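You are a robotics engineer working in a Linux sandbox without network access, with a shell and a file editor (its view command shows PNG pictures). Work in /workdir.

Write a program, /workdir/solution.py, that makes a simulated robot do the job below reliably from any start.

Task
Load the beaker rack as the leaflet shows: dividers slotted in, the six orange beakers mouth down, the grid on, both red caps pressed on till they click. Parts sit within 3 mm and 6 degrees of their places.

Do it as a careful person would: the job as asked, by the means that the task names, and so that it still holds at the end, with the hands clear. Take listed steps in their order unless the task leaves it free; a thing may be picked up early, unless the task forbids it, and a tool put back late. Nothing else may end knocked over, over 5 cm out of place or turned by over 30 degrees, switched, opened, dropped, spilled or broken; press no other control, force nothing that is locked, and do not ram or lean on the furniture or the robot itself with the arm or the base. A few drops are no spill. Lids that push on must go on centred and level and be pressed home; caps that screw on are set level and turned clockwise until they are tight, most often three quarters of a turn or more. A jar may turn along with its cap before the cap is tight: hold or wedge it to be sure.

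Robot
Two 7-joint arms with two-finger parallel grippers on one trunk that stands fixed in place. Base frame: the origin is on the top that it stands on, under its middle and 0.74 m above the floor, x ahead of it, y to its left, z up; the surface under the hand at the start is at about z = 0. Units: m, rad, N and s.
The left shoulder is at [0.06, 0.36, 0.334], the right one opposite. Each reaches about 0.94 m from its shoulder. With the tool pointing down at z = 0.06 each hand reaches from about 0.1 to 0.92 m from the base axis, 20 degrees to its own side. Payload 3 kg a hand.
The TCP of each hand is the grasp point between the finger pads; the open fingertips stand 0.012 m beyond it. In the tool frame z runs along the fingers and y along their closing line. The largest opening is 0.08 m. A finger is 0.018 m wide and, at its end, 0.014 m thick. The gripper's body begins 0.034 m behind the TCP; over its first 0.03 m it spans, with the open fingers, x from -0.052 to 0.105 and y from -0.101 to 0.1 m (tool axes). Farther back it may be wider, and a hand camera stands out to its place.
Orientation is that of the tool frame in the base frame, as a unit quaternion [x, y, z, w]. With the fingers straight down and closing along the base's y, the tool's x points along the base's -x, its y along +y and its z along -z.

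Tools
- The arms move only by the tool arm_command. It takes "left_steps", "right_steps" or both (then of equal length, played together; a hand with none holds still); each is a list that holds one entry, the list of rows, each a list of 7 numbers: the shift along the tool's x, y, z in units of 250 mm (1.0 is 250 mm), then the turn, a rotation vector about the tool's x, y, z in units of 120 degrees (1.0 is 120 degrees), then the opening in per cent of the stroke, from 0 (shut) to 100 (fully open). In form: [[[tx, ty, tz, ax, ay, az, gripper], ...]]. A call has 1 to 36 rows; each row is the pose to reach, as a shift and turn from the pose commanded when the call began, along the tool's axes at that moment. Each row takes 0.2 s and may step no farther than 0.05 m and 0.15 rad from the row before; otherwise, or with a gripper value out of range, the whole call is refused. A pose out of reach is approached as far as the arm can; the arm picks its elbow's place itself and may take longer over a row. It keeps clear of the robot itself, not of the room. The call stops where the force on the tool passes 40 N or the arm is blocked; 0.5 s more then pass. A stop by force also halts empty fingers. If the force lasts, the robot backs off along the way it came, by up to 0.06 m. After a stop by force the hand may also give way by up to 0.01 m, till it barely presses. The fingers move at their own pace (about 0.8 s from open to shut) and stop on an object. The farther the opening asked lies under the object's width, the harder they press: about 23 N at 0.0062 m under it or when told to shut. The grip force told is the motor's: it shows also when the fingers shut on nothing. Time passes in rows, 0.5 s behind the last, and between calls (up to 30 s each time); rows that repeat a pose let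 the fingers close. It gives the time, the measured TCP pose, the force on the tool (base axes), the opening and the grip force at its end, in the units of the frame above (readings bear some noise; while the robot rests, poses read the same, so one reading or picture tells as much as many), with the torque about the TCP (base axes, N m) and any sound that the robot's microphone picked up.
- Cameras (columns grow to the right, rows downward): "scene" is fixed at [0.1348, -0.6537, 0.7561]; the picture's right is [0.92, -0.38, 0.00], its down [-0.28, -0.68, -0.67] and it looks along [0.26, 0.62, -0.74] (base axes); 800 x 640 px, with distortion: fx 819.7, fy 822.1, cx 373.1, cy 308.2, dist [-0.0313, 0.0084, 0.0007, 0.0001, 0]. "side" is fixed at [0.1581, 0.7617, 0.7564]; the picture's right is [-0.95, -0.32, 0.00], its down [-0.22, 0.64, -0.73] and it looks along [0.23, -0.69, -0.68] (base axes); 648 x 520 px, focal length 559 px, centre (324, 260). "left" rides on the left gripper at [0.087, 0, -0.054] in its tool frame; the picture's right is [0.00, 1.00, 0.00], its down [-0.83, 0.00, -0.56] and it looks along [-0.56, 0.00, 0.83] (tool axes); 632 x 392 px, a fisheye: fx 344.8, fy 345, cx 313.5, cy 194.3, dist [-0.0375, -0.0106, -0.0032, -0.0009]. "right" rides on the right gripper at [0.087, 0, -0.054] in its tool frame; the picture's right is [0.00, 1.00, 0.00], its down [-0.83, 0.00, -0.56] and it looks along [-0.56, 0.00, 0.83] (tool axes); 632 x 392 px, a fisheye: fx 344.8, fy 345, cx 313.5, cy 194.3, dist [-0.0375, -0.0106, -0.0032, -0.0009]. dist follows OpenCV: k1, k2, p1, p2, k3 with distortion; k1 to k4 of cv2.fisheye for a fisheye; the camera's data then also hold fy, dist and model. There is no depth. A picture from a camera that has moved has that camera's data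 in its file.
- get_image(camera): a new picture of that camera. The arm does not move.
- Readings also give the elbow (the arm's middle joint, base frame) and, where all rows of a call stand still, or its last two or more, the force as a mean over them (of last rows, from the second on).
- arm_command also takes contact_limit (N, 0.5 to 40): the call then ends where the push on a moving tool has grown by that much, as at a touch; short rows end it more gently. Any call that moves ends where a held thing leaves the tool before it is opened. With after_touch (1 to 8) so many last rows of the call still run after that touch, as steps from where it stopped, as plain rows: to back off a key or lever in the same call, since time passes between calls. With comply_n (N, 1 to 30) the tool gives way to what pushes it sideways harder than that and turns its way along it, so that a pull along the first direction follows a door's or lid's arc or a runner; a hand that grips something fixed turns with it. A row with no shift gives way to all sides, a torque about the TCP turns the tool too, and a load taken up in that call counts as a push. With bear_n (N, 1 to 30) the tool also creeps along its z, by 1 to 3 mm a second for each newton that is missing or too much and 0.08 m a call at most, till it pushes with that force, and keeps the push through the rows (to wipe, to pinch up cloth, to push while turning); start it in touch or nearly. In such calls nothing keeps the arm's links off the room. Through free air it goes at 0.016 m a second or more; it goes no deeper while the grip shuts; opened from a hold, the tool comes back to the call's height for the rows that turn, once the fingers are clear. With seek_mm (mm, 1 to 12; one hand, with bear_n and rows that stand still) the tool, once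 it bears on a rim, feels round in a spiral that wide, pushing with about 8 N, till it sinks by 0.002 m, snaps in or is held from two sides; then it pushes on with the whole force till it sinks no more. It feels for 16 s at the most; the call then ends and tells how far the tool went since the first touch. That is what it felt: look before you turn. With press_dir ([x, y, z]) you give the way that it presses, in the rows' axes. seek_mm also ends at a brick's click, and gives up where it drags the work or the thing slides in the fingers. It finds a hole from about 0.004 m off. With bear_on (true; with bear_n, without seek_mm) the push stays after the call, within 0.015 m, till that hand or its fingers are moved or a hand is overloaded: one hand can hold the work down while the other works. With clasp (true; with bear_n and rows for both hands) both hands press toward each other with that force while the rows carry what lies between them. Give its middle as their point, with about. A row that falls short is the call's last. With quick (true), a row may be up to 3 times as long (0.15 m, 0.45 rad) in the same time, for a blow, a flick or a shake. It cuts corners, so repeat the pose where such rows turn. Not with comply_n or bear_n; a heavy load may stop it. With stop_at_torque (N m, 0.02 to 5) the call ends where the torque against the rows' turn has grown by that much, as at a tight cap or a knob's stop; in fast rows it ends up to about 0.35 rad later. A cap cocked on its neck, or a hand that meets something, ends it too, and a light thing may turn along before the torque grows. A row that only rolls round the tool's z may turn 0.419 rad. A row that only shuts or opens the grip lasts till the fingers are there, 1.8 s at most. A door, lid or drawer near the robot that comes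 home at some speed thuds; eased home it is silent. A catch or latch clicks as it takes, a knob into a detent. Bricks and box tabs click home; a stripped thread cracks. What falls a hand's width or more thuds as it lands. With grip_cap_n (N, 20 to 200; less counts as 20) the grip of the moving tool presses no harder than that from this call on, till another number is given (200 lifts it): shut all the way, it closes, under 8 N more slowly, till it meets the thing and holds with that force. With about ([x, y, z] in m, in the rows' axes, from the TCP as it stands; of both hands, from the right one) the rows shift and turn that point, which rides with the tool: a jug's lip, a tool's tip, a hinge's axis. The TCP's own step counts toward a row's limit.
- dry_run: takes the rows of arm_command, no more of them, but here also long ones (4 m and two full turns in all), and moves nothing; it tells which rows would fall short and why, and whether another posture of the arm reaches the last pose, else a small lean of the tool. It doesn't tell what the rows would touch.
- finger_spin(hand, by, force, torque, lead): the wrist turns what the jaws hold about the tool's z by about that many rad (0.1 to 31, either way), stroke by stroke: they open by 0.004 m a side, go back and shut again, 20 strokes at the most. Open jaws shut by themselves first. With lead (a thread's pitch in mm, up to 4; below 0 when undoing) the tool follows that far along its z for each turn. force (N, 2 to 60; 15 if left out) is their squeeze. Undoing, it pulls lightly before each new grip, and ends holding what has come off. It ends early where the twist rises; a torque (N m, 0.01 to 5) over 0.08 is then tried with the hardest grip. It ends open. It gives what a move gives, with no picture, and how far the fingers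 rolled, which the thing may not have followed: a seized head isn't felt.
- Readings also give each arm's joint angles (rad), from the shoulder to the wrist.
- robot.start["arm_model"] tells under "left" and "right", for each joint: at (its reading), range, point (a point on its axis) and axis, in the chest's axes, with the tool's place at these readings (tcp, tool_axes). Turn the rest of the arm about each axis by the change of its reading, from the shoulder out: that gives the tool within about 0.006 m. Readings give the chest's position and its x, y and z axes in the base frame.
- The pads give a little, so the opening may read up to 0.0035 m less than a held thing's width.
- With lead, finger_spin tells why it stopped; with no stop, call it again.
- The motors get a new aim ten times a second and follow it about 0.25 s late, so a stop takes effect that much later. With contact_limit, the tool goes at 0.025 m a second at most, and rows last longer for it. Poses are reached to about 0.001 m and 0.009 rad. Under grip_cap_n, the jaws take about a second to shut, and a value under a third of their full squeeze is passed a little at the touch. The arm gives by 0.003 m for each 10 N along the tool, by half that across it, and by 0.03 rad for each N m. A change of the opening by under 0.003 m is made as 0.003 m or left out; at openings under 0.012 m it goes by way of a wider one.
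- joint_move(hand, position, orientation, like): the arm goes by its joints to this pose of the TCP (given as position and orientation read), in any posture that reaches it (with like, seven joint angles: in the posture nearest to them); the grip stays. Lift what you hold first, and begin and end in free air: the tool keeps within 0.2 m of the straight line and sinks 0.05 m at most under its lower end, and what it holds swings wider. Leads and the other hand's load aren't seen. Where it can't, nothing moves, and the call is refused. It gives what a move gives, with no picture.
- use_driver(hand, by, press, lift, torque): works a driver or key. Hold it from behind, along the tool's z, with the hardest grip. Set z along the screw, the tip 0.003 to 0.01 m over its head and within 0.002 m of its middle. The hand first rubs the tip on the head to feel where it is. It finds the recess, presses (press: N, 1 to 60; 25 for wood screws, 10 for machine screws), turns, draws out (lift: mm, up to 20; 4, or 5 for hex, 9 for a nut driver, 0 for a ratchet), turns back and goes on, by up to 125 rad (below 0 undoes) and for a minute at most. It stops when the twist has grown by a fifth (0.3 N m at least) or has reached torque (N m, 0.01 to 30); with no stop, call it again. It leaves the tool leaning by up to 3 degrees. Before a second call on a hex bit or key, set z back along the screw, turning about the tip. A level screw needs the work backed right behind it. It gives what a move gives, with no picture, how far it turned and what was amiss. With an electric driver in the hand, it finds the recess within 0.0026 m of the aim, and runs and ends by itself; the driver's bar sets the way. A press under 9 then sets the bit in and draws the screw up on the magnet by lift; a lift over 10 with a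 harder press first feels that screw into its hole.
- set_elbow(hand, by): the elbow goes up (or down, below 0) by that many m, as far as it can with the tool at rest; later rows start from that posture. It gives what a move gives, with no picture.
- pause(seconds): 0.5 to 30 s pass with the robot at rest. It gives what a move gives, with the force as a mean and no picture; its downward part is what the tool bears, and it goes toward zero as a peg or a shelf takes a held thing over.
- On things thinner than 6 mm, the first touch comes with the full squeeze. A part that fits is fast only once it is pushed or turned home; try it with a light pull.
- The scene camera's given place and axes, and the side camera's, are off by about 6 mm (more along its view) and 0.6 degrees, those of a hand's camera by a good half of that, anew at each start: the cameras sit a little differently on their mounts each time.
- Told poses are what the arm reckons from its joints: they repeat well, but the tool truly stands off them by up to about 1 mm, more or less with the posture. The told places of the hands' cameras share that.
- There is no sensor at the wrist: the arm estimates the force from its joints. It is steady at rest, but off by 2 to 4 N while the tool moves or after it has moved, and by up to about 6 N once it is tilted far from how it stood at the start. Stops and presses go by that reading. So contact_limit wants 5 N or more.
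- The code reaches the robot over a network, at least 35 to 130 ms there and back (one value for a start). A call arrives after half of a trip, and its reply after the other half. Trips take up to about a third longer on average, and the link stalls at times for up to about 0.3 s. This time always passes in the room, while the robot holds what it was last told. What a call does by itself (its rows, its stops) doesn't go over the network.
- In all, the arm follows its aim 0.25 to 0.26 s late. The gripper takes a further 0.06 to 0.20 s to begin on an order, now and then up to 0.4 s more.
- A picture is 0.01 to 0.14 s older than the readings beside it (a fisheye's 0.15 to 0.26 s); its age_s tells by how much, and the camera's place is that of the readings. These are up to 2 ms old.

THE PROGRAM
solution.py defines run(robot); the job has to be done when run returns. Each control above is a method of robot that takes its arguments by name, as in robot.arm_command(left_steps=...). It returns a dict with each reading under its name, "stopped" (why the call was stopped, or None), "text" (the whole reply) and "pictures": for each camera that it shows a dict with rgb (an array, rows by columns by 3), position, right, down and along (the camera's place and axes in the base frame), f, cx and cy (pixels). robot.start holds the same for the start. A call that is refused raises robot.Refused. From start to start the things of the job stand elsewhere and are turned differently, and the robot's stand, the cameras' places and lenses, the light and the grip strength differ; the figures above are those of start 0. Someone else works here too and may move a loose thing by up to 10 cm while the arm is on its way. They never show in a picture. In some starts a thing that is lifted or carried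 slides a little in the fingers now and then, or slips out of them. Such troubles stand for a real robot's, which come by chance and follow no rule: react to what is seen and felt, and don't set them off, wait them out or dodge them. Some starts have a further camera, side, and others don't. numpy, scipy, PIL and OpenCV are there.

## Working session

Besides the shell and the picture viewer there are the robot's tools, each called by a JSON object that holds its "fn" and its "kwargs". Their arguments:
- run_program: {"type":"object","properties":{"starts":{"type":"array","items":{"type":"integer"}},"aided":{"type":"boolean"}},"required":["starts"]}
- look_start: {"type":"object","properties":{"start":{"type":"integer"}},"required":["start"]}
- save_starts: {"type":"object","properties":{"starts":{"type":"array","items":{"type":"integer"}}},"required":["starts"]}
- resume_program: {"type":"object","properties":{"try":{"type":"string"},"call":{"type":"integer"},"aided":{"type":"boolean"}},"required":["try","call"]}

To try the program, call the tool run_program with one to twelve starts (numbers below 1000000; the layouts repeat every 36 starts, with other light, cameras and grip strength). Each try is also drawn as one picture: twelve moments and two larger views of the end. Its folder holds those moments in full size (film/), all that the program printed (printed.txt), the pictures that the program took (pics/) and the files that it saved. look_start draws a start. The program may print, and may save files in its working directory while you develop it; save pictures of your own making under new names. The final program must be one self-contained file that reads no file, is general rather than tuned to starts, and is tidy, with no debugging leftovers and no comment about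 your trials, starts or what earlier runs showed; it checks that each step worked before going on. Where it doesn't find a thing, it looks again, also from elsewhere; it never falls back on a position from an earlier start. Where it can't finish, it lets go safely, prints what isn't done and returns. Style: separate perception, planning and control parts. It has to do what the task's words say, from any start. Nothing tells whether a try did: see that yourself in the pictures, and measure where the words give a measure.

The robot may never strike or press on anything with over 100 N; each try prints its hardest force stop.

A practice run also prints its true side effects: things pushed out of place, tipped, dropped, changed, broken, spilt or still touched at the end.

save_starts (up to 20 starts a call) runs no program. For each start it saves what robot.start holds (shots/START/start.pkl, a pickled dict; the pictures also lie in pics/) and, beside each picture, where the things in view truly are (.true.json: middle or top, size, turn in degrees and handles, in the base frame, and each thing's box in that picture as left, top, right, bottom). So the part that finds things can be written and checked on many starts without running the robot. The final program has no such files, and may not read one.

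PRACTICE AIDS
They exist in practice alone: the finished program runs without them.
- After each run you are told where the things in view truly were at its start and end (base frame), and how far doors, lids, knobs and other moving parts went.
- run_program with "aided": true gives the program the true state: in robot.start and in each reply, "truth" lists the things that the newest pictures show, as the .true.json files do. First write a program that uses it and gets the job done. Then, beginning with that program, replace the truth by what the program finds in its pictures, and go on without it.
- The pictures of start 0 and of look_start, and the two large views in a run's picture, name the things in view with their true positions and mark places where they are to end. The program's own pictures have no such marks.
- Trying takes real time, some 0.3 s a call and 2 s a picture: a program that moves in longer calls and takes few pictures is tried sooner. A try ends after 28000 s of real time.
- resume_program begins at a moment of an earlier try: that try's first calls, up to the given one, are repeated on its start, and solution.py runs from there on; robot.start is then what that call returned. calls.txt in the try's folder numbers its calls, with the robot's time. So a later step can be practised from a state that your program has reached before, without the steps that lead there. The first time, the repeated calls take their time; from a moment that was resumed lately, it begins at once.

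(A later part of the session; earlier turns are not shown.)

```bash
cd /workdir; cat src/00_head.py src/10_geometry.py src/20_shapes.py
```

```text
"""Load the beaker rack as its leaflet shows.

The order is: long divider, two short dividers, six beakers mouth down, the
grid, and two caps pressed on until they click.

The file has five parts: geometry, the shapes of the things, perception,
planning and control, followed by the job that ties them together.
Poses are 4 x 4 matrices in the base frame; units are m, rad, N and s.
"""
import contextlib
import itertools
import math
from dataclasses import dataclass, field
from functools import cache, cached_property

import cv2
import numpy as np
from scipy import ndimage
from scipy.optimize import least_squares, linear_sum_assignment
from scipy.spatial.transform import Rotation

DEGREE = math.pi / 180
SIDES = ("right", "left")


class Setback(Exception):
    """A step did not work; it may be tried again."""


class Refusal(Setback):
    """The robot would not carry out a call."""


class Impasse(Setback):
    """An arm has no clear way to where it should go."""


class Loss(Setback):
    """A thing is not where it was thought to be."""

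    def __init__(self, thing):
        super().__init__(f"the {thing.shape.name} is lost")
        self.thing = thing


class GiveUp(Exception):
    """The job cannot be finished."""
# =============================================================================
# Geometry
# =============================================================================

X, Y, Z = np.eye(3)


def pose(position=(0, 0, 0), rotation=None):
    matrix = np.eye(4)
    matrix[:3, 3] = position
    if rotation is not None:
        matrix[:3, :3] = rotation
    return matrix


def shift(x=0.0, y=0.0, z=0.0):
    return pose((x, y, z))


def turn(axis, angle):
    return pose(rotation=Rotation.from_rotvec(np.asarray(axis) * angle).as_matrix())


def twist(vector):
    """The pose of a shift and a rotation vector."""
    return pose(vector[:3], Rotation.from_rotvec(vector[3:]).as_matrix())


def untwist(matrix):
    return np.r_[matrix[:3, 3], Rotation.from_matrix(matrix[:3, :3]).as_rotvec()]


def inverse(matrix):
    return pose(-matrix[:3, :3].T @ matrix[:3, 3], matrix[:3, :3].T)


def apply(matrix, points):
    return np.asarray(points) @ matrix[:3, :3].T + matrix[:3, 3]


def carried(points, poses):
    """The points at each of the poses."""
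    return points @ poses[:, :3, :3].transpose(0, 2, 1) + poses[:, None, :3, 3]


def unit(vectors):
    return vectors / (np.linalg.norm(vectors, axis=-1, keepdims=True) + 1e-12)


def wrap(angle, period=2 * math.pi):
    return (angle + period / 2) % period - period / 2


def heading(matrix):
    """The turn of a pose about the vertical, read from its y axis."""
    return math.atan2(-matrix[0, 1], matrix[1, 1])


def lean(matrix):
    """The angle between a pose's z axis and the vertical."""
    return math.acos(np.clip(matrix[2, 2], -1, 1))


def levelled(matrix):
    """The pose turned about its own z axis until its y axis is level."""
    return matrix @ turn(Z, math.atan2(matrix[2, 1], matrix[2, 0]))


def gap(first, second):
    """The distance and the angle between two poses."""
    step = untwist(inverse(first) @ second)
    return np.linalg.norm(step[:3]), np.linalg.norm(step[3:])


def downward(yaw=0.0, pitch=0.0):
    """A tool orientation with the fingers down.

    At yaw 0 the camera is on the robot's side of the hand; a positive pitch
    lifts the camera and makes it look more steeply down.
    """
    return turn(Z, yaw) @ turn(Y, pitch + math.pi)


@dataclass
class Solid:
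    """A box whose upright edges are rounded by `corner`, grown by `pad`."""

    frame: np.ndarray
    half: np.ndarray
    corner: float = 0.0
    pad: float = 0.0

    @classmethod
    def box(cls, x, y, z, corner=0.0):
        limits = np.array([x, y, z], float)
        return cls(pose(limits.mean(1)), np.abs(np.diff(limits))[:, 0] / 2, corner)

    @classmethod
    def cylinder(cls, radius, z, x=0.0, y=0.0):
        return cls.box((x - radius, x + radius), (y - radius, y + radius), z, radius)

    @classmethod
    def ball(cls, centre, radius):
        return cls(pose(centre), np.zeros(3), pad=radius)

    def moved(self, matrix):
        return Solid(matrix @ self.frame, self.half, self.corner, self.pad)

    def grown(self, margin):
        return Solid(self.frame, self.half, self.corner, self.pad + margin)

    @cached_property
    def bounds(self):
        """The lowest and the highest coordinates of the solid."""
        reach = np.abs(self.frame[:3, :3]) @ self.half + self.pad
        return self.frame[:3, 3] - reach, self.frame[:3, 3] + reach

    def distance(self, points):
        beyond = np.abs((points - self.frame[:3, 3]) @ self.frame[:3, :3]) - self.half
        x, y, z = beyond[..., 0] + self.corner, beyond[..., 1] + self.corner, beyond[..., 2]
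        flat = self._outside(x, y) - self.corner
        return self._outside(flat, z) - self.pad

    @staticmethod
    def _outside(a, b):
        return np.sqrt(np.maximum(a, 0) ** 2 + np.maximum(b, 0) ** 2) + np.minimum(np.maximum(a, b), 0)

    def span(self, eye, rays):
        """The distances at which unit rays from the eye enter and leave this solid."""
        start = (eye - self.frame[:3, 3]) @ self.frame[:3, :3]
        rays = rays @ self.frame[:3, :3] + 1e-9
        half = self.half + self.pad
        first, second = (-half - start) / rays, (half - start) / rays
        enter, leave = np.maximum(np.minimum(first, second).max(1), 0), np.maximum(first, second).min(1)
        if self.corner:
            square = (rays[:, :2] ** 2).sum(1)
            nearest = -(rays[:, :2] @ start[:2]) / square
            room = half[0] ** 2 - ((start[:2] + nearest[:, None] * rays[:, :2]) ** 2).sum(1)
            chord = np.sqrt(np.maximum(room, 0) / square)
            enter, leave = np.maximum(enter, nearest - chord), np.minimum(leave, nearest + chord)
        return enter, leave

    def hides(self, eye, points, slack=0.0015):
        """Which of the points lie behind this solid, seen from the eye."""
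        length = np.linalg.norm(points - eye, axis=1)
        enter, leave = self.span(eye, (points - eye) / length[:, None])
        return np.minimum(leave, length - slack) - enter > 1e-4

    def skin(self, spacing):
        """Points spread over the surface."""
        axes = [np.linspace(-h, h, math.ceil(2 * h / spacing) + 1) for h in self.half]
        points = np.stack(np.meshgrid(*axes), -1).reshape(-1, 3)
        points = points[(np.abs(points) >= self.half - 1e-9).any(1)]
        if self.corner:
            radius = np.linalg.norm(points[:, :2], axis=1, keepdims=True)
            points[:, :2] *= np.minimum(1, self.corner / (radius + 1e-9))
        return apply(self.frame, points)


def placed(solids, matrix):
    return [solid.moved(matrix) for solid in solids]


def grown(solids, margin):
    return [solid.grown(margin) for solid in solids]


def skin_of(solids, spacing):
    return np.vstack([solid.skin(spacing) for solid in solids])
# =============================================================================
# Shapes: the hand, and the parts with their origin in the middle of their foot
# =============================================================================

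STROKE = 0.08
FINGERTIP = 0.012
CAMERA_MOUNT = pose((0.0867, 0, -0.0535),
                    Rotation.from_matrix([[0, -0.8268, -0.5625], [1, 0, 0], [0, -0.5625, 0.8268]]).as_matrix())
BODY_SOLIDS = [
    Solid.box((-0.023, 0.023), (-0.102, 0.102), (-0.06, -0.034)),
    Solid.box((-0.032, 0.032), (-0.104, 0.104), (-0.14, -0.06)),
    Solid.box((-0.053, -0.023), (-0.02, 0.02), (-0.085, -0.043)),
    Solid.box((0.023, 0.075), (-0.008, 0.008), (-0.1, -0.066)),
    Solid.box((0.07, 0.111), (-0.018, 0.018), (-0.084, -0.046)),
]
BODY_SKIN = np.vstack([solid.skin(spacing) for solid, spacing
                       in zip(BODY_SOLIDS, (0.009, 0.03, 0.012, 0.02, 0.012))])


def finger_solids(opening):
    segments = ((0, 0.014, 0.009, (-0.008, FINGERTIP)),
                (0.007, 0.020, 0.0105, (-0.022, -0.008)),
                (0.012, 0.027, 0.0115, (-0.036, -0.022)))
    return [Solid.box((-half, half), (sign * (opening / 2 + near), sign * (opening / 2 + far)), z)
            for sign in (1, -1) for near, far, half, z in segments]


def hand_solids(opening):
    return BODY_SOLIDS + finger_solids(opening)


@cache
def hand_skin(opening):
    return np.vstack([BODY_SKIN, skin_of(finger_solids(opening), 0.008)])


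def fixed_solids(shoulders):
    """The robot's own post and arm bases."""
    solids = [Solid.cylinder(0.06, (0, 0.13), -0.01), Solid.cylinder(0.03, (0, 1.2), -0.05)]
    for x, y, z in shoulders:
        solids += [Solid.cylinder(0.065, (0, z), x, y), Solid.cylinder(0.08, (0, 0.14), x, y),
                   Solid.box((x - 0.16, x + 0.02), (y - 0.1, y + 0.1), (0, 0.09)), Solid.ball((x, y, z), 0.1)]
    return solids


def rectangle(half_x, half_y, x=0.0, y=0.0):
    return np.array([[1, -1], [1, 1], [-1, 1], [-1, -1]]) * (half_x, half_y) + (x, y)


def circle(radius, x=0.0, corners=40):
    angles = np.arange(corners) * 2 * math.pi / corners
    return radius * np.c_[np.cos(angles), np.sin(angles)] + (x, 0)


def loft(layers, spacing, foot=True):
    """Samples on the edges of a body through (polygon, height) layers; a hole runs clockwise.

    Each sample holds a point and the normals of the two faces that meet there.
    """
    rings = np.array([np.c_[polygon, np.full(len(polygon), z)] for polygon, z in layers])
    onward = np.roll(rings, -1, 1)
    walls = unit(np.cross((onward - rings)[:-1], np.diff(rings, axis=0)))
    flat = np.broadcast_to(Z, rings[:1].shape)
    faces = np.concatenate([-flat, walls, flat])
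    before = np.roll(walls, 1, 1)
    level = np.stack([rings, onward, faces[1:], faces[:-1]], 2)[0 if foot else 1:]
    upright = np.stack([rings[:-1], rings[1:], before, walls], 2)
    upright = upright[np.cross(before, walls)[..., 2] > 0] if foot else upright[:0, 0]
    samples = []
    for first, last, *normals in np.concatenate([level.reshape(-1, 4, 3), upright]):
        count = max(1, round(np.linalg.norm(last - first) / spacing))
        samples += [(first + (last - first) * (k + 0.5) / count, *normals) for k in range(count)]
    return np.array(samples)


def prism(polygon, z, spacing, foot=True):
    return loft([(polygon, z[0]), (polygon, z[1])], spacing, foot)


def lathe(profile, spacing, x=0.0, corners=40):
    return loft([(circle(radius, x, corners), z) for radius, z in profile], spacing)


def moved_edges(edges, matrix):
    edges = edges @ matrix[:3, :3].T
    edges[:, 0] += matrix[:3, 3]
    return edges


@dataclass(eq=False)
class Shape:
    """What a kind of thing looks like and what room it takes."""

    name: str
    solids: list
    edges: np.ndarray
    colour: str
    levels: tuple               # heights at which its sections tell it from other things
    contrast: tuple = None      # weights of red, green and blue that make it brighter than its ground
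    creased: bool = True        # whether the edges of its top show against its own sides
    symmetry: float = math.pi   # the turn about its z axis that leaves it as it is; 0 if any does
    lattice: float = 0.0015     # how deep one can look into its solids

    @property
    def round(self):
        return not self.symmetry

    @cached_property
    def skin(self):
        return skin_of(self.solids, 0.012)

    @cached_property
    def middle(self):
        return (self.skin.min(0) + self.skin.max(0)) / 2


RACK_INSIDE = (0.1001, 0.0661)
RACK_RIM = 0.0498
RACK_FLOOR = 0.0048
PIN_X = 0.113
POST_TOP = 0.0875
PIN_TOP = 0.108
CROSS_X = 0.034
CELL_X, CELL_Y = 0.068, 0.034
DIVIDER_HEIGHT = 0.056
DIVIDER_THICKNESS = 0.004
BEAKER_HEIGHT = 0.08
GRID_PLATE = 0.005
GRID_HEIGHT = 0.028
CAP_HEIGHT = 0.02
STAND_TOP = 0.008
STAND_SLOTS = (-0.052, 0, 0.052)


def rack_shape():
    outer, inner = (0.1049, 0.0708), RACK_INSIDE
    edges = [prism(rectangle(*outer), (0.0007, RACK_RIM), 0.004),
             prism(rectangle(*inner)[::-1], (0, RACK_RIM), 0.004, foot=False)]
    for column, row in itertools.product(np.arange(-7.5, 8), np.arange(-4.5, 5)):
        hole = rectangle(0.003, 0.003, 0.012135 * column, 0.0126 * row)
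        edges.append(prism(hole[::-1], (0, RACK_FLOOR), 0.01, foot=False))
    solids = [Solid.box((-outer[0], outer[0]), (-outer[1], outer[1]), (0, RACK_FLOOR))]
    for sign in (1, -1):
        edges += [prism(rectangle(0.0079, 0.0107, sign * PIN_X), (0.0007, POST_TOP), 0.004),
                  lathe([(0.004, POST_TOP), (0.004, PIN_TOP - 0.003), (0.002, PIN_TOP)], 0.002, sign * PIN_X, 10)]
        solids += [Solid.box((sign * inner[0], sign * outer[0]), (-outer[1], outer[1]), (0, RACK_RIM)),
                   Solid.box((-outer[0], outer[0]), (sign * inner[1], sign * outer[1]), (0, RACK_RIM)),
                   Solid.box((sign * 0.1051, sign * 0.1209), (-0.0107, 0.0107), (0, POST_TOP)),
                   Solid.cylinder(0.004, (POST_TOP, PIN_TOP), sign * PIN_X)]
    return Shape("rack", solids, np.vstack(edges), "blue", (0.003, 0.048), (-0.8, 0, 1))


def divider_shape(name, half, windows, top_notches=(), foot_notches=()):
    height, thick = DIVIDER_HEIGHT, DIVIDER_THICKNESS / 2
    outline = [(-half, 0.004), (0.002 - half, 0)]
    for x in foot_notches:
        outline += [(x - 0.0025, 0), (x - 0.0025, height / 2), (x + 0.0025, height / 2), (x + 0.0025, 0)]
    outline += [(half - 0.002, 0), (half, 0.004), (half, height)]
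    for x in top_notches:
        outline += [(x + 0.0025, height), (x + 0.0025, height / 2), (x - 0.0025, height / 2), (x - 0.0025, height)]
    outline += [(-half, height)]
    edges = [prism(np.array(outline), (-thick, thick), 0.004)]
    edges += [prism(rectangle(0.0035, 0.014, x, height / 2)[::-1], (-thick, thick), 0.007)
              for x in sorted({sign * x for x in windows for sign in (1, -1)})]
    solids = [Solid.box((-half, half), (-thick, thick), (0, height))]
    return Shape(name, solids, moved_edges(np.vstack(edges), turn(X, math.pi / 2)), "pale", (0.054,), lattice=0.008)


def grid_shape():
    bar, spine, plate = 0.0024, 0.011, (0, GRID_PLATE)
    columns, rows = np.linspace(-0.0891, 0.0891, 6), (0.026, 0.0432)
    quarter = [(0.125, spine), (columns[-1] + bar, spine), (columns[-1] + bar, rows[1] + bar)]
    half = np.vstack([quarter, np.array(quarter)[::-1] * (-1, 1)])
    edges = [prism(np.vstack([half, -half]), plate, 0.004, foot=False)]
    solids = [Solid.box((-0.125, 0.125), (-spine, spine), plate),
              Solid.box((-0.03, 0.03), (-0.006, 0.006), (0, GRID_HEIGHT))]
    solids += [Solid.box((x - bar, x + bar), (-rows[1], rows[1]), plate) for x in columns]
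    for sign in (1, -1):
        edges.append(prism(circle(0.0045, sign * PIN_X, 16)[::-1], plate, 0.004, foot=False))
        solids += [Solid.box((-0.091, 0.091), (sign * y - bar, sign * y + bar), plate) for y in rows]
        for near, far in ((spine, rows[0] - bar), (rows[0] + bar, rows[1] - bar)):
            for left, right in zip(columns + bar, columns[1:] - bar):
                cell = rectangle((right - left) / 2, (far - near) / 2, (left + right) / 2, sign * (near + far) / 2)
                edges.append(prism(cell[::-1], plate, 0.006, foot=False))
    return Shape("grid", solids, np.vstack(edges), "pale", (0.004,), (0.5, 0, 0.5))


def leaflet_shape():
    half, depth, foot, height = 0.21, 0.184, 0.006, 0.265
    length = math.hypot(height - foot, depth)
    front = shift(z=foot) @ turn(Y, -math.atan2(height - foot, depth))
    board = Solid.box((0, length), (-half, half), (-0.02, 0)).moved(front)
    floor = Solid.box((-0.003, depth + 0.007), (-half, half), (0, foot))
    back = Solid.box((depth - 0.06, depth + 0.007), (-half, half), (0, 0.17))
    edges = prism(rectangle(length / 2, half, length / 2), (-0.001, 0), 0.01, foot=False)
    return Shape("leaflet", [board, floor, back], moved_edges(edges, front), "covered", (0.003,), (1, -0.5, 0.5),
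                 symmetry=2 * math.pi, lattice=0.01)


def stand_shape():
    solids = [Solid.box((-0.06, 0.06), (-0.07, 0.07), (0, STAND_TOP))]
    solids += [Solid.box((x - 0.008, x + 0.008), (slot + y - 0.002, slot + y + 0.002), (STAND_TOP, 0.027))
               for x in (0.049, -0.049) for slot in STAND_SLOTS for y in (0.005, -0.005)]
    edges = prism(rectangle(0.06, 0.07), (0, STAND_TOP), 0.004, foot=False)
    return Shape("divider stand", solids, edges, "wood", (0.004,), (1, -1, 0))


RACK = rack_shape()
STAND = stand_shape()
GRID = grid_shape()
LEAFLET = leaflet_shape()
LONG_DIVIDER = divider_shape("long divider", 0.0993, (0, 0.016, 0.051, 0.067, 0.083),
                             top_notches=(CROSS_X, -CROSS_X))
SHORT_DIVIDER = divider_shape("short divider", 0.0653, (0.018, 0.034, 0.05), foot_notches=(0,))
BEAKER = Shape("beaker", [Solid.cylinder(0.028, (0, 0.03)), Solid.cylinder(0.0262, (0.03, 0.055)),
                          Solid.cylinder(0.025, (0.055, BEAKER_HEIGHT))],
               lathe([(0.0275, 0), (0.0234, 0.0785), (0.0218, BEAKER_HEIGHT)], 0.004),
               "orange", (0.004, 0.04, 0.076), (1, -0.5, -0.5), creased=False, symmetry=0, lattice=1)
CAP = Shape("cap", [Solid.cylinder(0.01, (0, CAP_HEIGHT))],
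            lathe([(0.0097, 0), (0.0097, 0.017), (0.0075, CAP_HEIGHT)], 0.002),
            "red", (0.002, 0.018), (1, -1.5, 0), creased=False, symmetry=0, lattice=1)
DIVIDERS = (LONG_DIVIDER, SHORT_DIVIDER)
ORDER = (*DIVIDERS, BEAKER, GRID, CAP)


@dataclass(eq=False)
class Place:
    """Where a part belongs in the rack, and the height of its foot where it first can touch."""

    shape: Shape
    pose: np.ndarray
    mouth: float


PLACES = [Place(LONG_DIVIDER, shift(z=RACK_FLOOR), RACK_RIM)]
PLACES += [Place(SHORT_DIVIDER, shift(x, 0, RACK_FLOOR) @ turn(Z, math.pi / 2), RACK_RIM)
           for x in (CROSS_X, -CROSS_X)]
PLACES += [Place(BEAKER, shift(x, y, RACK_FLOOR), RACK_FLOOR + DIVIDER_HEIGHT)
           for x in (0, CELL_X, -CELL_X) for y in (CELL_Y, -CELL_Y)]
PLACES += [Place(GRID, shift(z=POST_TOP), PIN_TOP)]
PLACES += [Place(CAP, shift(x, 0, POST_TOP + GRID_PLATE), PIN_TOP) for x in (PIN_X, -PIN_X)]


@dataclass(eq=False)
class Thing:
    """A shape at a pose; `support` is the share of its edges that a picture showed there."""

    shape: Shape
    pose: np.ndarray
    support: float = 0.0

    @property
    def solids(self):
        return placed(self.shape.solids, self.pose)

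    @property
    def skin(self):
        return apply(self.pose, self.shape.skin)

    @property
    def middle(self):
        return apply(self.pose, self.shape.middle)

    def distance(self, points):
        return np.min([solid.distance(points) for solid in self.solids], axis=0)

    def overlaps(self, other):
        """Whether the two take up the same room, so that they cannot both be there."""
        return np.mean(other.distance(self.skin) < 0.003) > 0.4
```

```bash
cd /workdir; sed -n 1,330p src/30_perception.py
```

```text
# =============================================================================
# Perception
# =============================================================================

TABLE_TINT = np.array([0.85, 1, 0.85])
WORKSPACE = rectangle(0.45, 0.9, 0.45, 0.15)
FAINT_EDGE = 3.0


class Camera:
    """A hand's fisheye camera: its lens, its colour cast and its place on the hand."""

    def __init__(self, picture):
        self.mount = CAMERA_MOUNT
        self.focal = np.array([picture["f"], picture["fy"]])
        self.centre = np.array([picture["cx"], picture["cy"]])
        self.distortion = np.r_[picture["dist"][::-1], 1]
        self.gains = None
        self.size = picture["rgb"].shape[1::-1]
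        pixels = np.dstack(np.meshgrid(*map(np.arange, self.size)))
        self.usable = self.frames(pixels)
        flat = (pixels - self.centre) / self.focal
        angles = np.linspace(0, 1.3, 200)
        angle = np.interp(np.linalg.norm(flat, axis=2), angles * np.polyval(self.distortion, angles ** 2), angles)
        self.rays = np.dstack([unit(flat) * np.sin(angle)[..., None], np.cos(angle)])

    def project(self, points):
        radius = np.hypot(points[..., 0], points[..., 1]) + 1e-12
        angle = np.minimum(np.arctan2(radius, points[..., 2]), 1.4)
        scale = angle * np.polyval(self.distortion, angle ** 2) / radius
        return points[..., :2] * scale[..., None] * self.focal + self.centre

    def frames(self, pixels):
        """Which pixels lie in the part of the picture that the lens draws well."""
        inside = ((pixels > 3) & (pixels < np.subtract(self.size, 4))).all(-1)
        return inside & (np.linalg.norm((pixels - self.centre) / self.focal, axis=-1) < 0.95)

    def balance(self, rgb):
        """The picture without its colour cast, which the first sight of the table tells."""
        rgb = rgb.astype(np.float32)
        if self.gains is None:
            hue, saturation, _ = cv2.split(cv2.cvtColor(rgb, cv2.COLOR_RGB2HSV))
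            table = np.median(rgb[(hue > 62) & (hue < 170) & (saturation > 0.08)], axis=0)
            self.gains = (TABLE_TINT * table[1] / table).astype(np.float32)
        return rgb * self.gains


class Viewpoint:
    """A hand's camera at a pose of the tool."""

    def __init__(self, camera, tool, opening):
        self.camera, self.tool = camera, tool
        self.hand = placed(grown(BODY_SOLIDS[:1], 0.003) + grown(finger_solids(opening), 0.0015), tool)

    @property
    def pose(self):
        return self.tool @ self.camera.mount

    @property
    def eye(self):
        return self.pose[:3, 3]

    def past(self, cargo):
        """Take into account what the hand holds, given in the tool frame."""
        self.hand += placed(grown(cargo, 0.002), self.tool)
        return self

    def project(self, points):
        return self.camera.project(apply(inverse(self.pose), points))

    def shows(self, points, blockers=()):
        """Which points are in the picture and in front of the hand and the blockers."""
        shown = self.camera.frames(self.project(points))
        for solid in [*self.hand, *blockers]:
            if shown.any():
                shown[shown] = ~solid.hides(self.eye, points[shown])
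        return shown

    def depth(self, solids):
        """For each pixel the distance to the nearest of the solids, 9 m where there is none."""
        coarse = self.camera.rays[1::3, 1::3]
        rays = coarse.reshape(-1, 3) @ self.pose[:3, :3].T
        depth = np.full(len(rays), 9, np.float32)
        for solid in solids:
            enter, leave = solid.span(self.eye, rays)
            depth = np.where(enter < np.minimum(leave, depth), enter, depth)
        depth = cv2.erode(np.float32(depth).reshape(coarse.shape[:2]), np.ones((3, 3)))
        return cv2.resize(depth, self.camera.size, interpolation=cv2.INTER_NEAREST_EXACT)

    def clear(self, blockers):
        """The pixels that show none of the hand and the blockers."""
        return np.float32((self.depth([*self.hand, *blockers]) > 1) & self.camera.usable)


class View(Viewpoint):
    """A picture from a hand's camera, with the tool's pose at that moment."""

    def __init__(self, camera, rgb, tool, opening):
        super().__init__(camera, tool, opening)
        self.rgb = camera.balance(rgb)

    @cached_property
    def gradient(self):
        smooth = cv2.GaussianBlur(self.rgb, (0, 0), 0.7)
        return [cv2.Sobel(smooth, -1, *order, ksize=3) / 8 for order in ((1, 0), (0, 1))]

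    @cached_property
    def colours(self):
        smooth = cv2.GaussianBlur(self.rgb, (0, 0), 0.8)
        hue, saturation, value = cv2.split(cv2.cvtColor(smooth, cv2.COLOR_RGB2HSV))
        red, green, blue = cv2.split(smooth + 4)
        table = (green > 1.07 * red) & (green > 1.07 * blue)
        light = np.median(value[table]) if table.any() else 100
        masks = {"table": table,
                 "covered": ~table,
                 "blue": (blue > 1.25 * red) & (blue > 1.1 * green),
                 "orange": ndimage.binary_fill_holes((hue > 13) & (hue < 40) & (saturation > 0.45)),
                 "red": ndimage.binary_fill_holes((wrap(hue + 3, 360) ** 2 < 256) & (saturation > 0.35) & (value > 25)),
                 "wood": (hue > 18) & (hue < 46) & (saturation > 0.22) & (saturation < 0.62),
                 "dark": ~table & (saturation < 0.3) & (value < 0.62 * light),
                 "pale": ~table & (saturation < 0.22) & (value > 0.62 * light)}
        return {name: mask.astype(np.float32) for name, mask in masks.items()}

    def tint(self, colour, points):
        """How much of a colour the picture has at the points."""
        return sample(self.colours[colour], self.project(points)[None])[0]


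def sample(image, pixels):
    """An image read between its pixels; the pixels come as rows by columns by 2."""
    return cv2.remap(image, pixels.astype(np.float32), None, cv2.INTER_LINEAR)


class Outline:
    """The edges of a thing that one view should show, and how they shift with its pose."""

    def __init__(self, thing, view, frame, blockers):
        shape, self.view = thing.shape, view
        points, first, second = shape.edges.transpose(1, 0, 2)
        sight = unit(apply(inverse(thing.pose), view.eye) - points)
        front, rear = (first * sight).sum(1) > 0, (second * sight).sum(1) > 0
        crease = front & rear & shape.creased & (np.maximum(first[:, 2], second[:, 2]) > 0.9)
        sense = np.where(np.where(crease, first[:, 2] > 0.9, front), 1, -1)
        kept = (front != rear) | crease
        along = (unit(np.cross(first, second)) * sense[:, None])[kept] @ thing.pose[:3, :3].T
        points = apply(thing.pose, points[kept])
        shown = view.shows(points, blockers)
        for solid in thing.solids:
            shown[shown] = ~solid.hides(view.eye, points[shown], shape.lattice)
        self.points = points = points[shown]
        along = along[shown]

        self.pixels = view.project(points)
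        slopes = np.stack([view.project(points + 1e-5 * axis) - self.pixels for axis in np.eye(3)], 2) / 1e-5
        tangents = unit((slopes @ along[:, :, None])[:, :, 0])
        self.normals = np.c_[-tangents[:, 1], tangents[:, 0]]
        axes = frame[:3, :3].T
        motions = [np.broadcast_to(axis, points.shape) for axis in axes]
        motions += [np.cross(axis, points - frame[:3, 3]) for axis in axes]
        self.flow = slopes @ np.stack(motions, 2)
        self.rows = (self.normals[:, None] @ self.flow)[:, 0]
        self.colour = view.colours[shape.colour] if shape.round else None
        self.sheen = 0.004 * np.linalg.norm(self.rows[:, :3], axis=1)   # how far in from its rim a round thing may glare
        self.signed = shape.contrast is not None
        weights = np.float32(shape.contrast) if self.signed else None
        self.gradient = [image @ weights if self.signed else image for image in view.gradient]

    def strength(self, offsets):
        """How strong the edges are when shifted by the offsets (tries by samples by 2)."""
        across, down = (sample(image, self.pixels + offsets) for image in self.gradient)
        if self.signed:
            return -(across * self.normals[:, 0] + down * self.normals[:, 1])
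        return np.linalg.norm(across * self.normals[:, :1] + down * self.normals[:, 1:], axis=2)

    def score(self, steps):
        """How well the edges fit after each of the steps of the pose."""
        total = []
        for chunk in np.array_split(steps, len(steps) // 2000 + 1):
            strength = self.strength(np.einsum("nij,kj->kni", self.flow, chunk))
            total.append((strength / (np.abs(strength) + 2 * FAINT_EDGE)).sum(1))
        return np.concatenate(total)

    def match(self, window):
        """For each sample the distance to the best edge nearby, and that edge's weight."""
        offsets = np.arange(-window - 0.5, window + 0.6, 0.5)
        profile = self.strength(offsets[:, None, None] * self.normals)
        low, middle, high = profile[:-2], profile[1:-1], profile[2:]
        peaks = np.where((middle > low) & (middle >= high), middle, 0)
        best = (peaks / (1 + (offsets[1:-1, None] / window) ** 2)).argmax(0), np.arange(profile.shape[1])
        bend = np.minimum((low + high - 2 * middle)[best], -1e-6)
        distance = offsets[1:-1][best[0]] + np.clip(0.25 * (low - high)[best] / bend, -0.5, 0.5)
        strength = np.maximum(peaks[best], 0)
        if self.colour is not None:
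            inward = distance - np.maximum(2.5, np.outer((0, 0.5, 1), self.sheen))
            strength *= sample(self.colour, self.pixels + inward[..., None] * self.normals).max(0)
        return distance, strength ** 2 / (strength ** 2 + FAINT_EDGE ** 2)


@dataclass(eq=False)
class Sighting(Thing):
    """A fitted thing, with the number of edge samples in view and the fit's information matrix."""

    count: int = 0
    information: np.ndarray = None


class Fit:
    """Moves a guessed thing until its edges lie on those of the pictures.

    `spread` says how far the guess may be off in each of the six freedoms of the
    frame, which is the thing's own unless another is given.
    """

    def __init__(self, guess, views, spread, blockers=(), frame=None):
        self.guess, self.views, self.blockers = guess, views, blockers
        self.spread = np.asarray(spread, float)
        self.frame = guess.pose if frame is None else frame

    def pose(self, offset):
        return self.frame @ twist(offset) @ inverse(self.frame) @ self.guess.pose

    def outlines(self, offset):
        thing = Thing(self.guess.shape, self.pose(offset))
        outlines = [Outline(thing, view, self.frame, self.blockers) for view in self.views]
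        return [outline for outline in outlines if len(outline.pixels) > 5]

    def refine(self, offset=np.zeros(6), windows=(3, 2, 1.5, 1.5)):
        for window in windows:
            outlines = self.outlines(offset)
            if not outlines:
                return Sighting(self.guess.shape, self.guess.pose)
            rows = np.vstack([outline.rows for outline in outlines])
            distance, weight = np.hstack([outline.match(window) for outline in outlines])
            step = np.zeros(6)
            for scale in (window, 1, 0.6, 0.6):
                weighted = rows.T * weight / (1 + ((distance - rows @ step) / scale) ** 2)
                information = weighted @ rows + np.diag(self.spread ** -2)
                step = np.linalg.solve(information, weighted @ distance - offset / self.spread ** 2)
            offset = offset + step
        support = np.mean((np.abs(distance - rows @ step) < 1.2) & (weight > 0.3))
        return Sighting(self.guess.shape, self.pose(offset), support, len(rows), information)

    def search(self, *freedoms):
        """Sweep through the spread of these freedoms and refine the most promising places."""
        outlines, freedoms = self.outlines(np.zeros(6)), list(freedoms)
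        if not outlines:
            return Sighting(self.guess.shape, self.guess.pose)
        rows = np.vstack([outline.rows for outline in outlines])
        counts = np.percentile(np.abs(rows[:, freedoms]), 80, axis=0) * self.spread[freedoms] / 1.5 + 0.5
        counts /= max(1, np.prod(2 * counts + 1) * len(rows) / 1e7) ** (1 / len(freedoms))
        lattice = np.meshgrid(*[np.linspace(-1, 1, 2 * math.ceil(count) + 1) for count in counts])
        steps = np.zeros((lattice[0].size, 6))
        steps[:, freedoms] = np.stack(lattice, -1).reshape(-1, len(freedoms)) * self.spread[freedoms]
        scores = sum(outline.score(steps) for outline in outlines).reshape(lattice[0].shape)
        peaks = np.flatnonzero((scores == ndimage.maximum_filter(scores, 5)) & (scores >= scores.max() * 0.6))
        peaks = peaks[np.argsort(-scores.flat[peaks])][:4]
        return plainest([self.refine(steps[peak]) for peak in peaks] or [self.refine()])


def footprint(solids, points, z):
    """The distance of the solids from points of the table raised to that height."""
    return np.min([solid.distance(points + z * Z) for solid in solids], axis=0)


class Plan:
    """Views laid flat on level planes over a part of the table."""

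    def __init__(self, views, outline, blockers=(), cell=0.003):
        self.views, self.blockers, self.cell = views, blockers, cell
        axes = [np.arange(low, high, cell) for low, high in zip(outline.min(0), outline.max(0))]
        self.points = np.dstack(np.meshgrid(*axes, [0.0], indexing="ij"))
        corners = np.int32((outline - outline.min(0)) / cell)[:, ::-1]
        self.within = cv2.fillConvexPoly(np.zeros(self.points.shape[:2], np.uint8), corners, 1)
        self.clear = [view.clear(blockers) for view in views]

    def layers(self, colour, z):
        """For each view, where that plane has the colour, and where it is seen at all."""
        for view, clear in zip(self.views, self.clear):
            pixels = view.project(self.points + z * Z)
            yield sample(view.colours[colour] * clear, pixels), sample(clear, pixels)

    def share(self, colour, z):
        coloured, seen = np.sum(list(self.layers(colour, z)), axis=0)
        return coloured / np.maximum(seen, 1), np.minimum(seen, 1)

    def candidates(self, shape, rests, least, most):
        """Places where the shape's sections have its colour and their borders have not.

        `rests` are the poses to try at the origin; the best places come first.
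        """
        levels = shape.levels
        shares = [self.share(shape.colour, z) for z in levels]
        radius = np.linalg.norm(shape.skin[:, :2], axis=1).max()
        span = np.arange(-(cells := math.ceil((radius + 0.015) / self.cell)), cells + 1) * self.cell
        local = np.dstack(np.meshgrid(span, span, [0.0], indexing="ij"))
        scores = []
        for rest in rests:
            sums = np.zeros((4, *self.points.shape[:2]), np.float32)
            for z, (share, seen) in zip(levels, shares):
                distance = footprint(placed(shape.solids, rest), local, z)
                for k, part in enumerate((distance < 0.0005, (distance > 0.004) & (distance < 0.012))):
                    kernel = np.float32(part / max(part.sum(), 1) / len(levels))
                    sums[2 * k] += cv2.filter2D(share, -1, kernel, borderType=cv2.BORDER_CONSTANT)
                    sums[2 * k + 1] += cv2.filter2D(seen, -1, kernel, borderType=cv2.BORDER_CONSTANT)
            scores.append(sums[0] / np.maximum(sums[1], 0.6) - 0.6 * sums[2] / np.maximum(sums[3], 0.3))
        best, score = np.argmax(scores, axis=0), np.max(scores, axis=0) * self.within
        found = []
        while len(found) < most and score.max() > least:
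            index = np.unravel_index(score.argmax(), score.shape)
            thing = Thing(shape, pose(self.points[index]) @ rests[best[index]], score[index])
            found.append(thing)
            score[footprint(thing.solids, self.points, levels[0]) < 0.015] = 0
            score[np.linalg.norm(self.points - self.points[index], axis=2) < 0.8 * radius] = 0
        return found


def adjust_mount(camera, sightings):
    """Set the camera's place on its hand so that its (view, sighting) pairs of one thing agree."""
    before = camera.mount
    seen = [inverse(view.pose) @ sighting.pose for view, sighting in sightings]
    wander = np.diag(np.repeat([0.0002, 0.0004], 3) ** 2)
    weights = [np.linalg.cholesky(np.linalg.inv(np.linalg.inv(sighting.information) + wander)).T
               for _, sighting in sightings]

    def misfit(unknowns):
        mount, thing = before @ twist(unknowns[:6]), sightings[0][1].pose @ twist(unknowns[6:])
        errors = [weight @ untwist(inverse(view.tool @ mount @ relative) @ thing)
                  for (view, _), relative, weight in zip(sightings, seen, weights)]
        return np.concatenate(errors + [untwist(inverse(CAMERA_MOUNT) @ mount) / np.repeat([0.005, 0.015], 3)])
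```

```bash
cd /workdir; sed -n 330,612p src/30_perception.py
```

```text
    result = least_squares(misfit, np.zeros(12), loss="soft_l1", f_scale=2, x_scale=0.001)
    camera.mount = before @ twist(result.x[:6])
    return sightings[0][1].pose @ twist(result.x[6:])


FIXED = 1e-4
ROUGH = (0.01, 0.01, 0.002, 0.01, 0.01, 0.06)
NEAR = (0.004, 0.004, 0.001, 0.005, 0.005, 0.03)
SLID = (0.006, 0.006, 1e-5, 1e-5, 1e-5, 0.04)
TUMBLED = (0.005, 0.005, 0.005, 0.1, 0.1, 0.1)
UPRIGHT = 6 * DEGREE


def locate(guess, views, spread, blockers=()):
    """Fit a thing that rests somewhere near its guess."""
    turning = not guess.shape.round or lean(guess.pose) > UPRIGHT
    spread = [*spread[:5], spread[5] if turning else FIXED]
    fit = Fit(guess, views, spread, blockers, pose(guess.pose[:3, 3]))
    return fit.search(*(0, 1, 5)[:2 + turning])


def plain(sighting, least=0.55):
    return sighting.count >= 20 and sighting.support >= least


def plainest(sightings):
    return max(sightings, key=lambda sighting: sighting.support * (sighting.count >= 20))


def calibrate(camera, views, rack):
    """Calibrate a camera on views of the rack; give the rack, or None if the views disagree."""
    wide, narrow = (0.015, 0.015, 0.008, 0.03, 0.03, 0.08), (0.004, 0.004, 0.003, 0.03, 0.03, 0.02)
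    rack = plainest(locate(rack, [view], wide) for view in views)
    before = camera.mount
    for spread in (wide, narrow, narrow):
        sightings = [locate(rack, [view], spread) for view in views]
        least = max(0.75, max(sighting.support for sighting in sightings) - 0.12)
        pairs = [pair for pair in zip(views, sightings) if plain(pair[1], least)]
        if len(pairs) < 3:
            break
        rack = Thing(RACK, adjust_mount(camera, pairs))
    else:
        if len(pairs) > 3 and max(gap(rack.pose, sighting.pose)[0] for _, sighting in pairs) < 0.0015:
            return rack
    camera.mount = before
    return None


def turns(shape, step=5 * DEGREE):
    return [turn(Z, angle) for angle in np.arange(0, shape.symmetry or step, step)]


class Traces:
    """A volume that tells where all views show a colour that no known thing accounts for."""

    HEIGHT = 0.18

    def __init__(self, colour, views, outline, known, backdrop):
        self.low = np.r_[outline.min(0), 0]
        high = np.r_[outline.max(0), self.HEIGHT]
        self.cell = max(0.003, (np.prod(high - self.low) / 6e5) ** (1 / 3))
        axes = [np.arange(low, top, self.cell) for low, top in zip(self.low, high)]
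        self.points = np.stack(np.meshgrid(*axes, indexing="ij"), -1).reshape(len(axes[0]), -1, 3)
        solids = backdrop + [solid for thing in known for solid in thing.solids]
        alike = backdrop + [solid.grown(0.002) for thing in known if thing.shape.colour == colour
                            for solid in thing.solids]
        total = count = 0
        for view in views:
            coloured = view.colours[colour]
            telling = view.clear([]) * (1 - coloured * (view.depth(alike) < 1))
            pixels = view.project(self.points)
            in_front = np.linalg.norm(self.points - view.eye, axis=2) < sample(view.depth(solids), pixels) + 0.003
            total = total + sample(telling * (2 * coloured - 1), pixels) * in_front
            count = count + sample(telling, pixels) * in_front
        self.volume = (total / np.maximum(count, 0.6 * len(views))).reshape(list(map(len, axes)))

    def score(self, shape, poses):
        points = carried(shape.skin[::len(shape.skin) // 150 + 1], poses)
        indices = (points - self.low).transpose(2, 0, 1) / self.cell
        below = np.maximum(-points[..., 2].min(1) - 0.001, 0)
        return ndimage.map_coordinates(self.volume, indices, order=1, mode="nearest").mean(1) - 30 * below

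    def candidates(self, shape, most=3):
        """For the largest patches, the pose in which the shape covers most of the colour."""
        labels, _ = ndimage.label(self.volume > 0.6, np.ones((3, 3, 3)))
        sizes = np.bincount(labels.flat)[1:]
        random = np.random.default_rng(0)
        for label in 1 + np.argsort(-sizes)[:most]:
            middles = random.choice(self.points.reshape(-1, 3)[labels.flatten() == label], 8000)
            turned = Rotation.random(len(middles), rng=random)
            for scale in np.geomspace(1, 0.06, 10):
                poses = np.tile(np.eye(4), (len(middles), 1, 1))
                poses[:, :3, :3], poses[:, :3, 3] = turned.as_matrix(), middles - turned.apply(shape.middle)
                scores = self.score(shape, poses)
                best = np.repeat(np.argsort(-scores)[:60], 60)
                steps = scale * random.normal(size=(len(best), 6)) * random.random((len(best), 1))
                middles, turned = middles[best] + 0.02 * steps[:, :3], Rotation.from_rotvec(0.3 * steps[:, 3:]) * turned[best]
            if scores.max() > 0.15:
                yield Thing(shape, poses[scores.argmax()], scores.max())


def settle(guess, views, blockers):
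    """Fit a thing that may lie in any way; which end is which is decided by its edges."""
    shape = guess.shape
    rests = [pose(rotation=guess.pose[:3, :3]) @ turn(X, angle) for angle in (0, math.pi)]
    if shape is CAP:
        rests += [np.eye(4), turn(X, math.pi)]
        rests += [turn(Z, angle * DEGREE) @ turn(X, math.pi / 2) for angle in range(0, 360, 30)]
    sightings = []
    for rest in rests:
        frame = pose(guess.middle) @ rest
        spread = (*TUMBLED[:5], FIXED if shape.round else TUMBLED[5])
        fit = Fit(Thing(shape, frame @ pose(-shape.middle)), views, spread, blockers, frame)
        sightings += [fit.refine(windows=(6, 5, 4, 3, 2, 1.5, 1.5)), fit.search(0, 1, 2)]
    best = plainest(sightings)
    if shape.round:
        best.pose = levelled(best.pose)
    return best


def in_hand(load, views, tool, spread, blockers=()):
    """Fit a held thing, whose pose is in the tool frame; it can slide and swing between the pads."""
    sighting = Fit(Thing(load.shape, tool @ load.pose), views, spread, blockers, tool).search(0, 2, 4)
    sighting.pose = inverse(tool) @ sighting.pose
    return sighting


class Bench:
    """What is known to be where."""

    PARTS_HEIGHT = 0.118

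    def __init__(self, fixed):
        self.fixed = fixed
        self.table = WORKSPACE
        self.bare = np.empty((0, 3))
        self.leaflets = []
        self.rack = self.stand = None
        self.loose = []
        self.seated = {}
        self.unknown_height = 0.28

    def part(self, place):
        return Thing(place.shape, self.rack.pose @ self.seated.get(place, place.pose))

    def things(self, *without):
        """All known things but the given things and the parts in the given places."""
        things = [thing for thing in (self.rack, self.stand, *self.loose) if thing and thing not in without]
        return things + [self.part(place) for place in self.seated if place not in without]

    def tall(self):
        return self.fixed + [solid for leaflet in self.leaflets for solid in leaflet.solids]

    def solids(self, *without):
        return self.tall() + [solid for thing in self.things(*without) for solid in thing.solids]

    def height(self):
        """The height over which a hand passes clear of all but the tall things."""
        return max(self.PARTS_HEIGHT, self.unknown_height, *(thing.skin[:, 2].max() for thing in self.loose))

    def backdrop(self):
        """The robot's bases and the leaflets' faces, whose prints must not be taken for parts."""
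        return grown(self.fixed + [leaflet.solids[0] for leaflet in self.leaflets], 0.004)

    def vacant(self, shape):
        return [place for place in PLACES if place.shape is shape and place not in self.seated]

    def lying(self, shape):
        return [thing for thing in self.loose if thing.shape is shape]

    def missing(self, shape):
        return len(self.vacant(shape)) - len(self.lying(shape))

    def on_rack(self, thing):
        return (np.abs(apply(inverse(self.rack.pose), thing.skin)[:, :2]) < RACK_INSIDE).all(1).any()

    def replace(self, old, new=None):
        self.loose = [thing for thing in self.loose if thing is not old] + ([new] if new else [])

    def admit(self, sightings, least=0.62):
        """Take in the plain sightings of missing things that are not known already."""
        for sighting in sorted(sightings, key=lambda s: -s.support):
            known = any(sighting.overlaps(thing) for thing in self.things() if thing.shape.colour == sighting.shape.colour)
            if plain(sighting, least) and self.missing(sighting.shape) > 0 and not known:
                self.loose.append(sighting)

    def plan(self, views, cell):
        return Plan(views, self.table, self.backdrop(), cell)

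    def read_table(self, views):
        """Find the table's outline, its bare places and the leaflets that stand on it."""
        plan = Plan(views, WORKSPACE, cell=0.008)
        labels, _ = ndimage.label(ndimage.binary_opening(plan.share("table", 0)[0] > 0.6, iterations=2))
        top = plan.points[(labels > 0) & (np.bincount(labels.flat)[labels] * plan.cell ** 2 > 0.015)]
        if not len(top):
            raise Setback("the table is not in sight")
        self.table = cv2.convexHull(np.float32(top[:, :2]))[:, 0]
        plan = Plan(views, self.table, cell=0.008)
        plan.within[np.abs(plan.points[..., 0] - self.table[:, 0].max() + 0.2) > 0.1] = 0
        self.leaflets = []
        for guess in plan.candidates(LEAFLET, [turn(Z, angle * DEGREE) for angle in range(-12, 13, 3)], 0.45, 4):
            leaflet = locate(guess, views, (0.03, 0.06, 0.003, FIXED, 0.02, 0.06))
            if plain(leaflet, 0.4) and all(gap(leaflet.pose, other.pose)[0] > 0.35 for other in self.leaflets):
                self.leaflets.append(leaflet)

    def read_bare(self, views):
        """Note the places where something could be set down, were no part in the way."""
        plan = self.plan(views, 0.008)
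        bare = np.max([coloured for coloured, _ in plan.layers("table", 0)], axis=0) > 0.5
        for thing in self.loose:
            bare |= footprint(thing.solids, plan.points, 0.002) < 0.03
        room = ndimage.distance_transform_edt(np.pad(bare * plan.within, 1))[1:-1, 1:-1] * plan.cell
        self.bare = plan.points[::4, ::4][room[::4, ::4] > 0.05]

    def guess_rack(self, views):
        guesses = self.plan(views, 0.005).candidates(RACK, turns(RACK), 0.2, 1)
        return guesses[0] if guesses else None

    def read_rack(self, views, blockers=()):
        """Follow a small slide of the rack; tell whether the views show it there."""
        rack = locate(self.rack, views, SLID, self.solids(self.rack) + list(blockers))
        note("  rack", rack.count, round(rack.support, 2), between(self.rack.pose, rack.pose))  #DEV
        steady = np.all(np.less(gap(rack.pose, self.rack.pose), (0.001, 0.01)))
        if rack.count >= 100 and rack.support >= (0.45 if steady else 0.6):
            self.rack = rack
        return self.rack is rack

    def read_stand(self, views):
        """Find the stand and the dividers in its slots."""
        best = (0, None, [])
        for guess in self.plan(views, 0.005).candidates(STAND, turns(STAND), 0.25, 3):
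            for quarter in (0, math.pi / 2):
                stand = locate(Thing(STAND, guess.pose @ turn(Z, quarter)), views, (0.02, 0.02, *SLID[2:5], 0.14))
                if plain(stand, 0.4):
                    dividers = self._slotted(stand, views)
                    mark = stand.support + sum(plain(divider, 0.62) for divider in dividers)
                    best = max(best, (mark, stand, dividers), key=lambda entry: entry[0])
        if best[1] and not any(best[1].overlaps(thing) for thing in self.things(self.stand)):
            self.stand = best[1]
            self.admit(best[2])

    @staticmethod
    def _slotted(stand, views):
        """Sightings for the stand's slots: the long divider where it fits best, and short ones."""
        long, short = ([locate(Thing(shape, stand.pose @ shift(0, y, STAND_TOP)), views, (0.01, 0.01, *SLID[2:]))
                        for y in STAND_SLOTS] for shape in DIVIDERS)
        lead = [first.support - second.support for first, second in zip(long, short)]
        return [long[k] if lead[k] >= max(*lead, -0.17) else short[k] for k in range(len(lead))]

    def read_upright(self, shape, views):
        """Look for missing things of a shape that stand as they did at first."""
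        if self.missing(shape) > 0 and shape in DIVIDERS:
            self.read_stand(views)
        elif self.missing(shape) > 0:
            plan = self.plan(views, 0.003 if shape.round else 0.004)
            guesses = plan.candidates(shape, turns(shape), 0.3, len(self.vacant(shape)) + 3)
            blockers = self.backdrop() + self.solids(*self.lying(shape))
            self.admit(locate(guess, views, ROUGH, blockers) for guess in guesses if not self.on_rack(guess))

    def forget_moved(self, views):
        """Forget the loose beakers and caps whose places lack their colour; give what was forgotten."""
        moved = []
        for thing, view in itertools.product(self.loose, views):
            if thing.shape.round and thing not in moved:
                core = (3 * thing.skin + thing.middle) / 4
                shown = view.shows(core, grown(self.solids(thing), 0.003))
                if shown.mean() > 0.6 and view.tint(thing.shape.colour, core[shown]).mean() < 0.55:
                    moved.append(thing)
        self.loose = [thing for thing in self.loose if thing not in moved]
        return moved

    def suspects(self, shape, views, outline):
        """Guesses of things of a shape in any pose within the outline."""
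        return Traces(shape.colour, views, outline, self.things(), self.backdrop()).candidates(shape)

    def read_seat(self, place, views):
        """A sighting of the part in its place, and its shift and turn from where it should be."""
        guess = self.part(place)
        seen = locate(guess, views, (0.005, 0.005, FIXED if place.shape is BEAKER else 0.002, 0.002, 0.002, 0.03),
                      self.solids(place))
        error = untwist(inverse(place.pose) @ inverse(self.rack.pose) @ seen.pose)
        return seen, error
```

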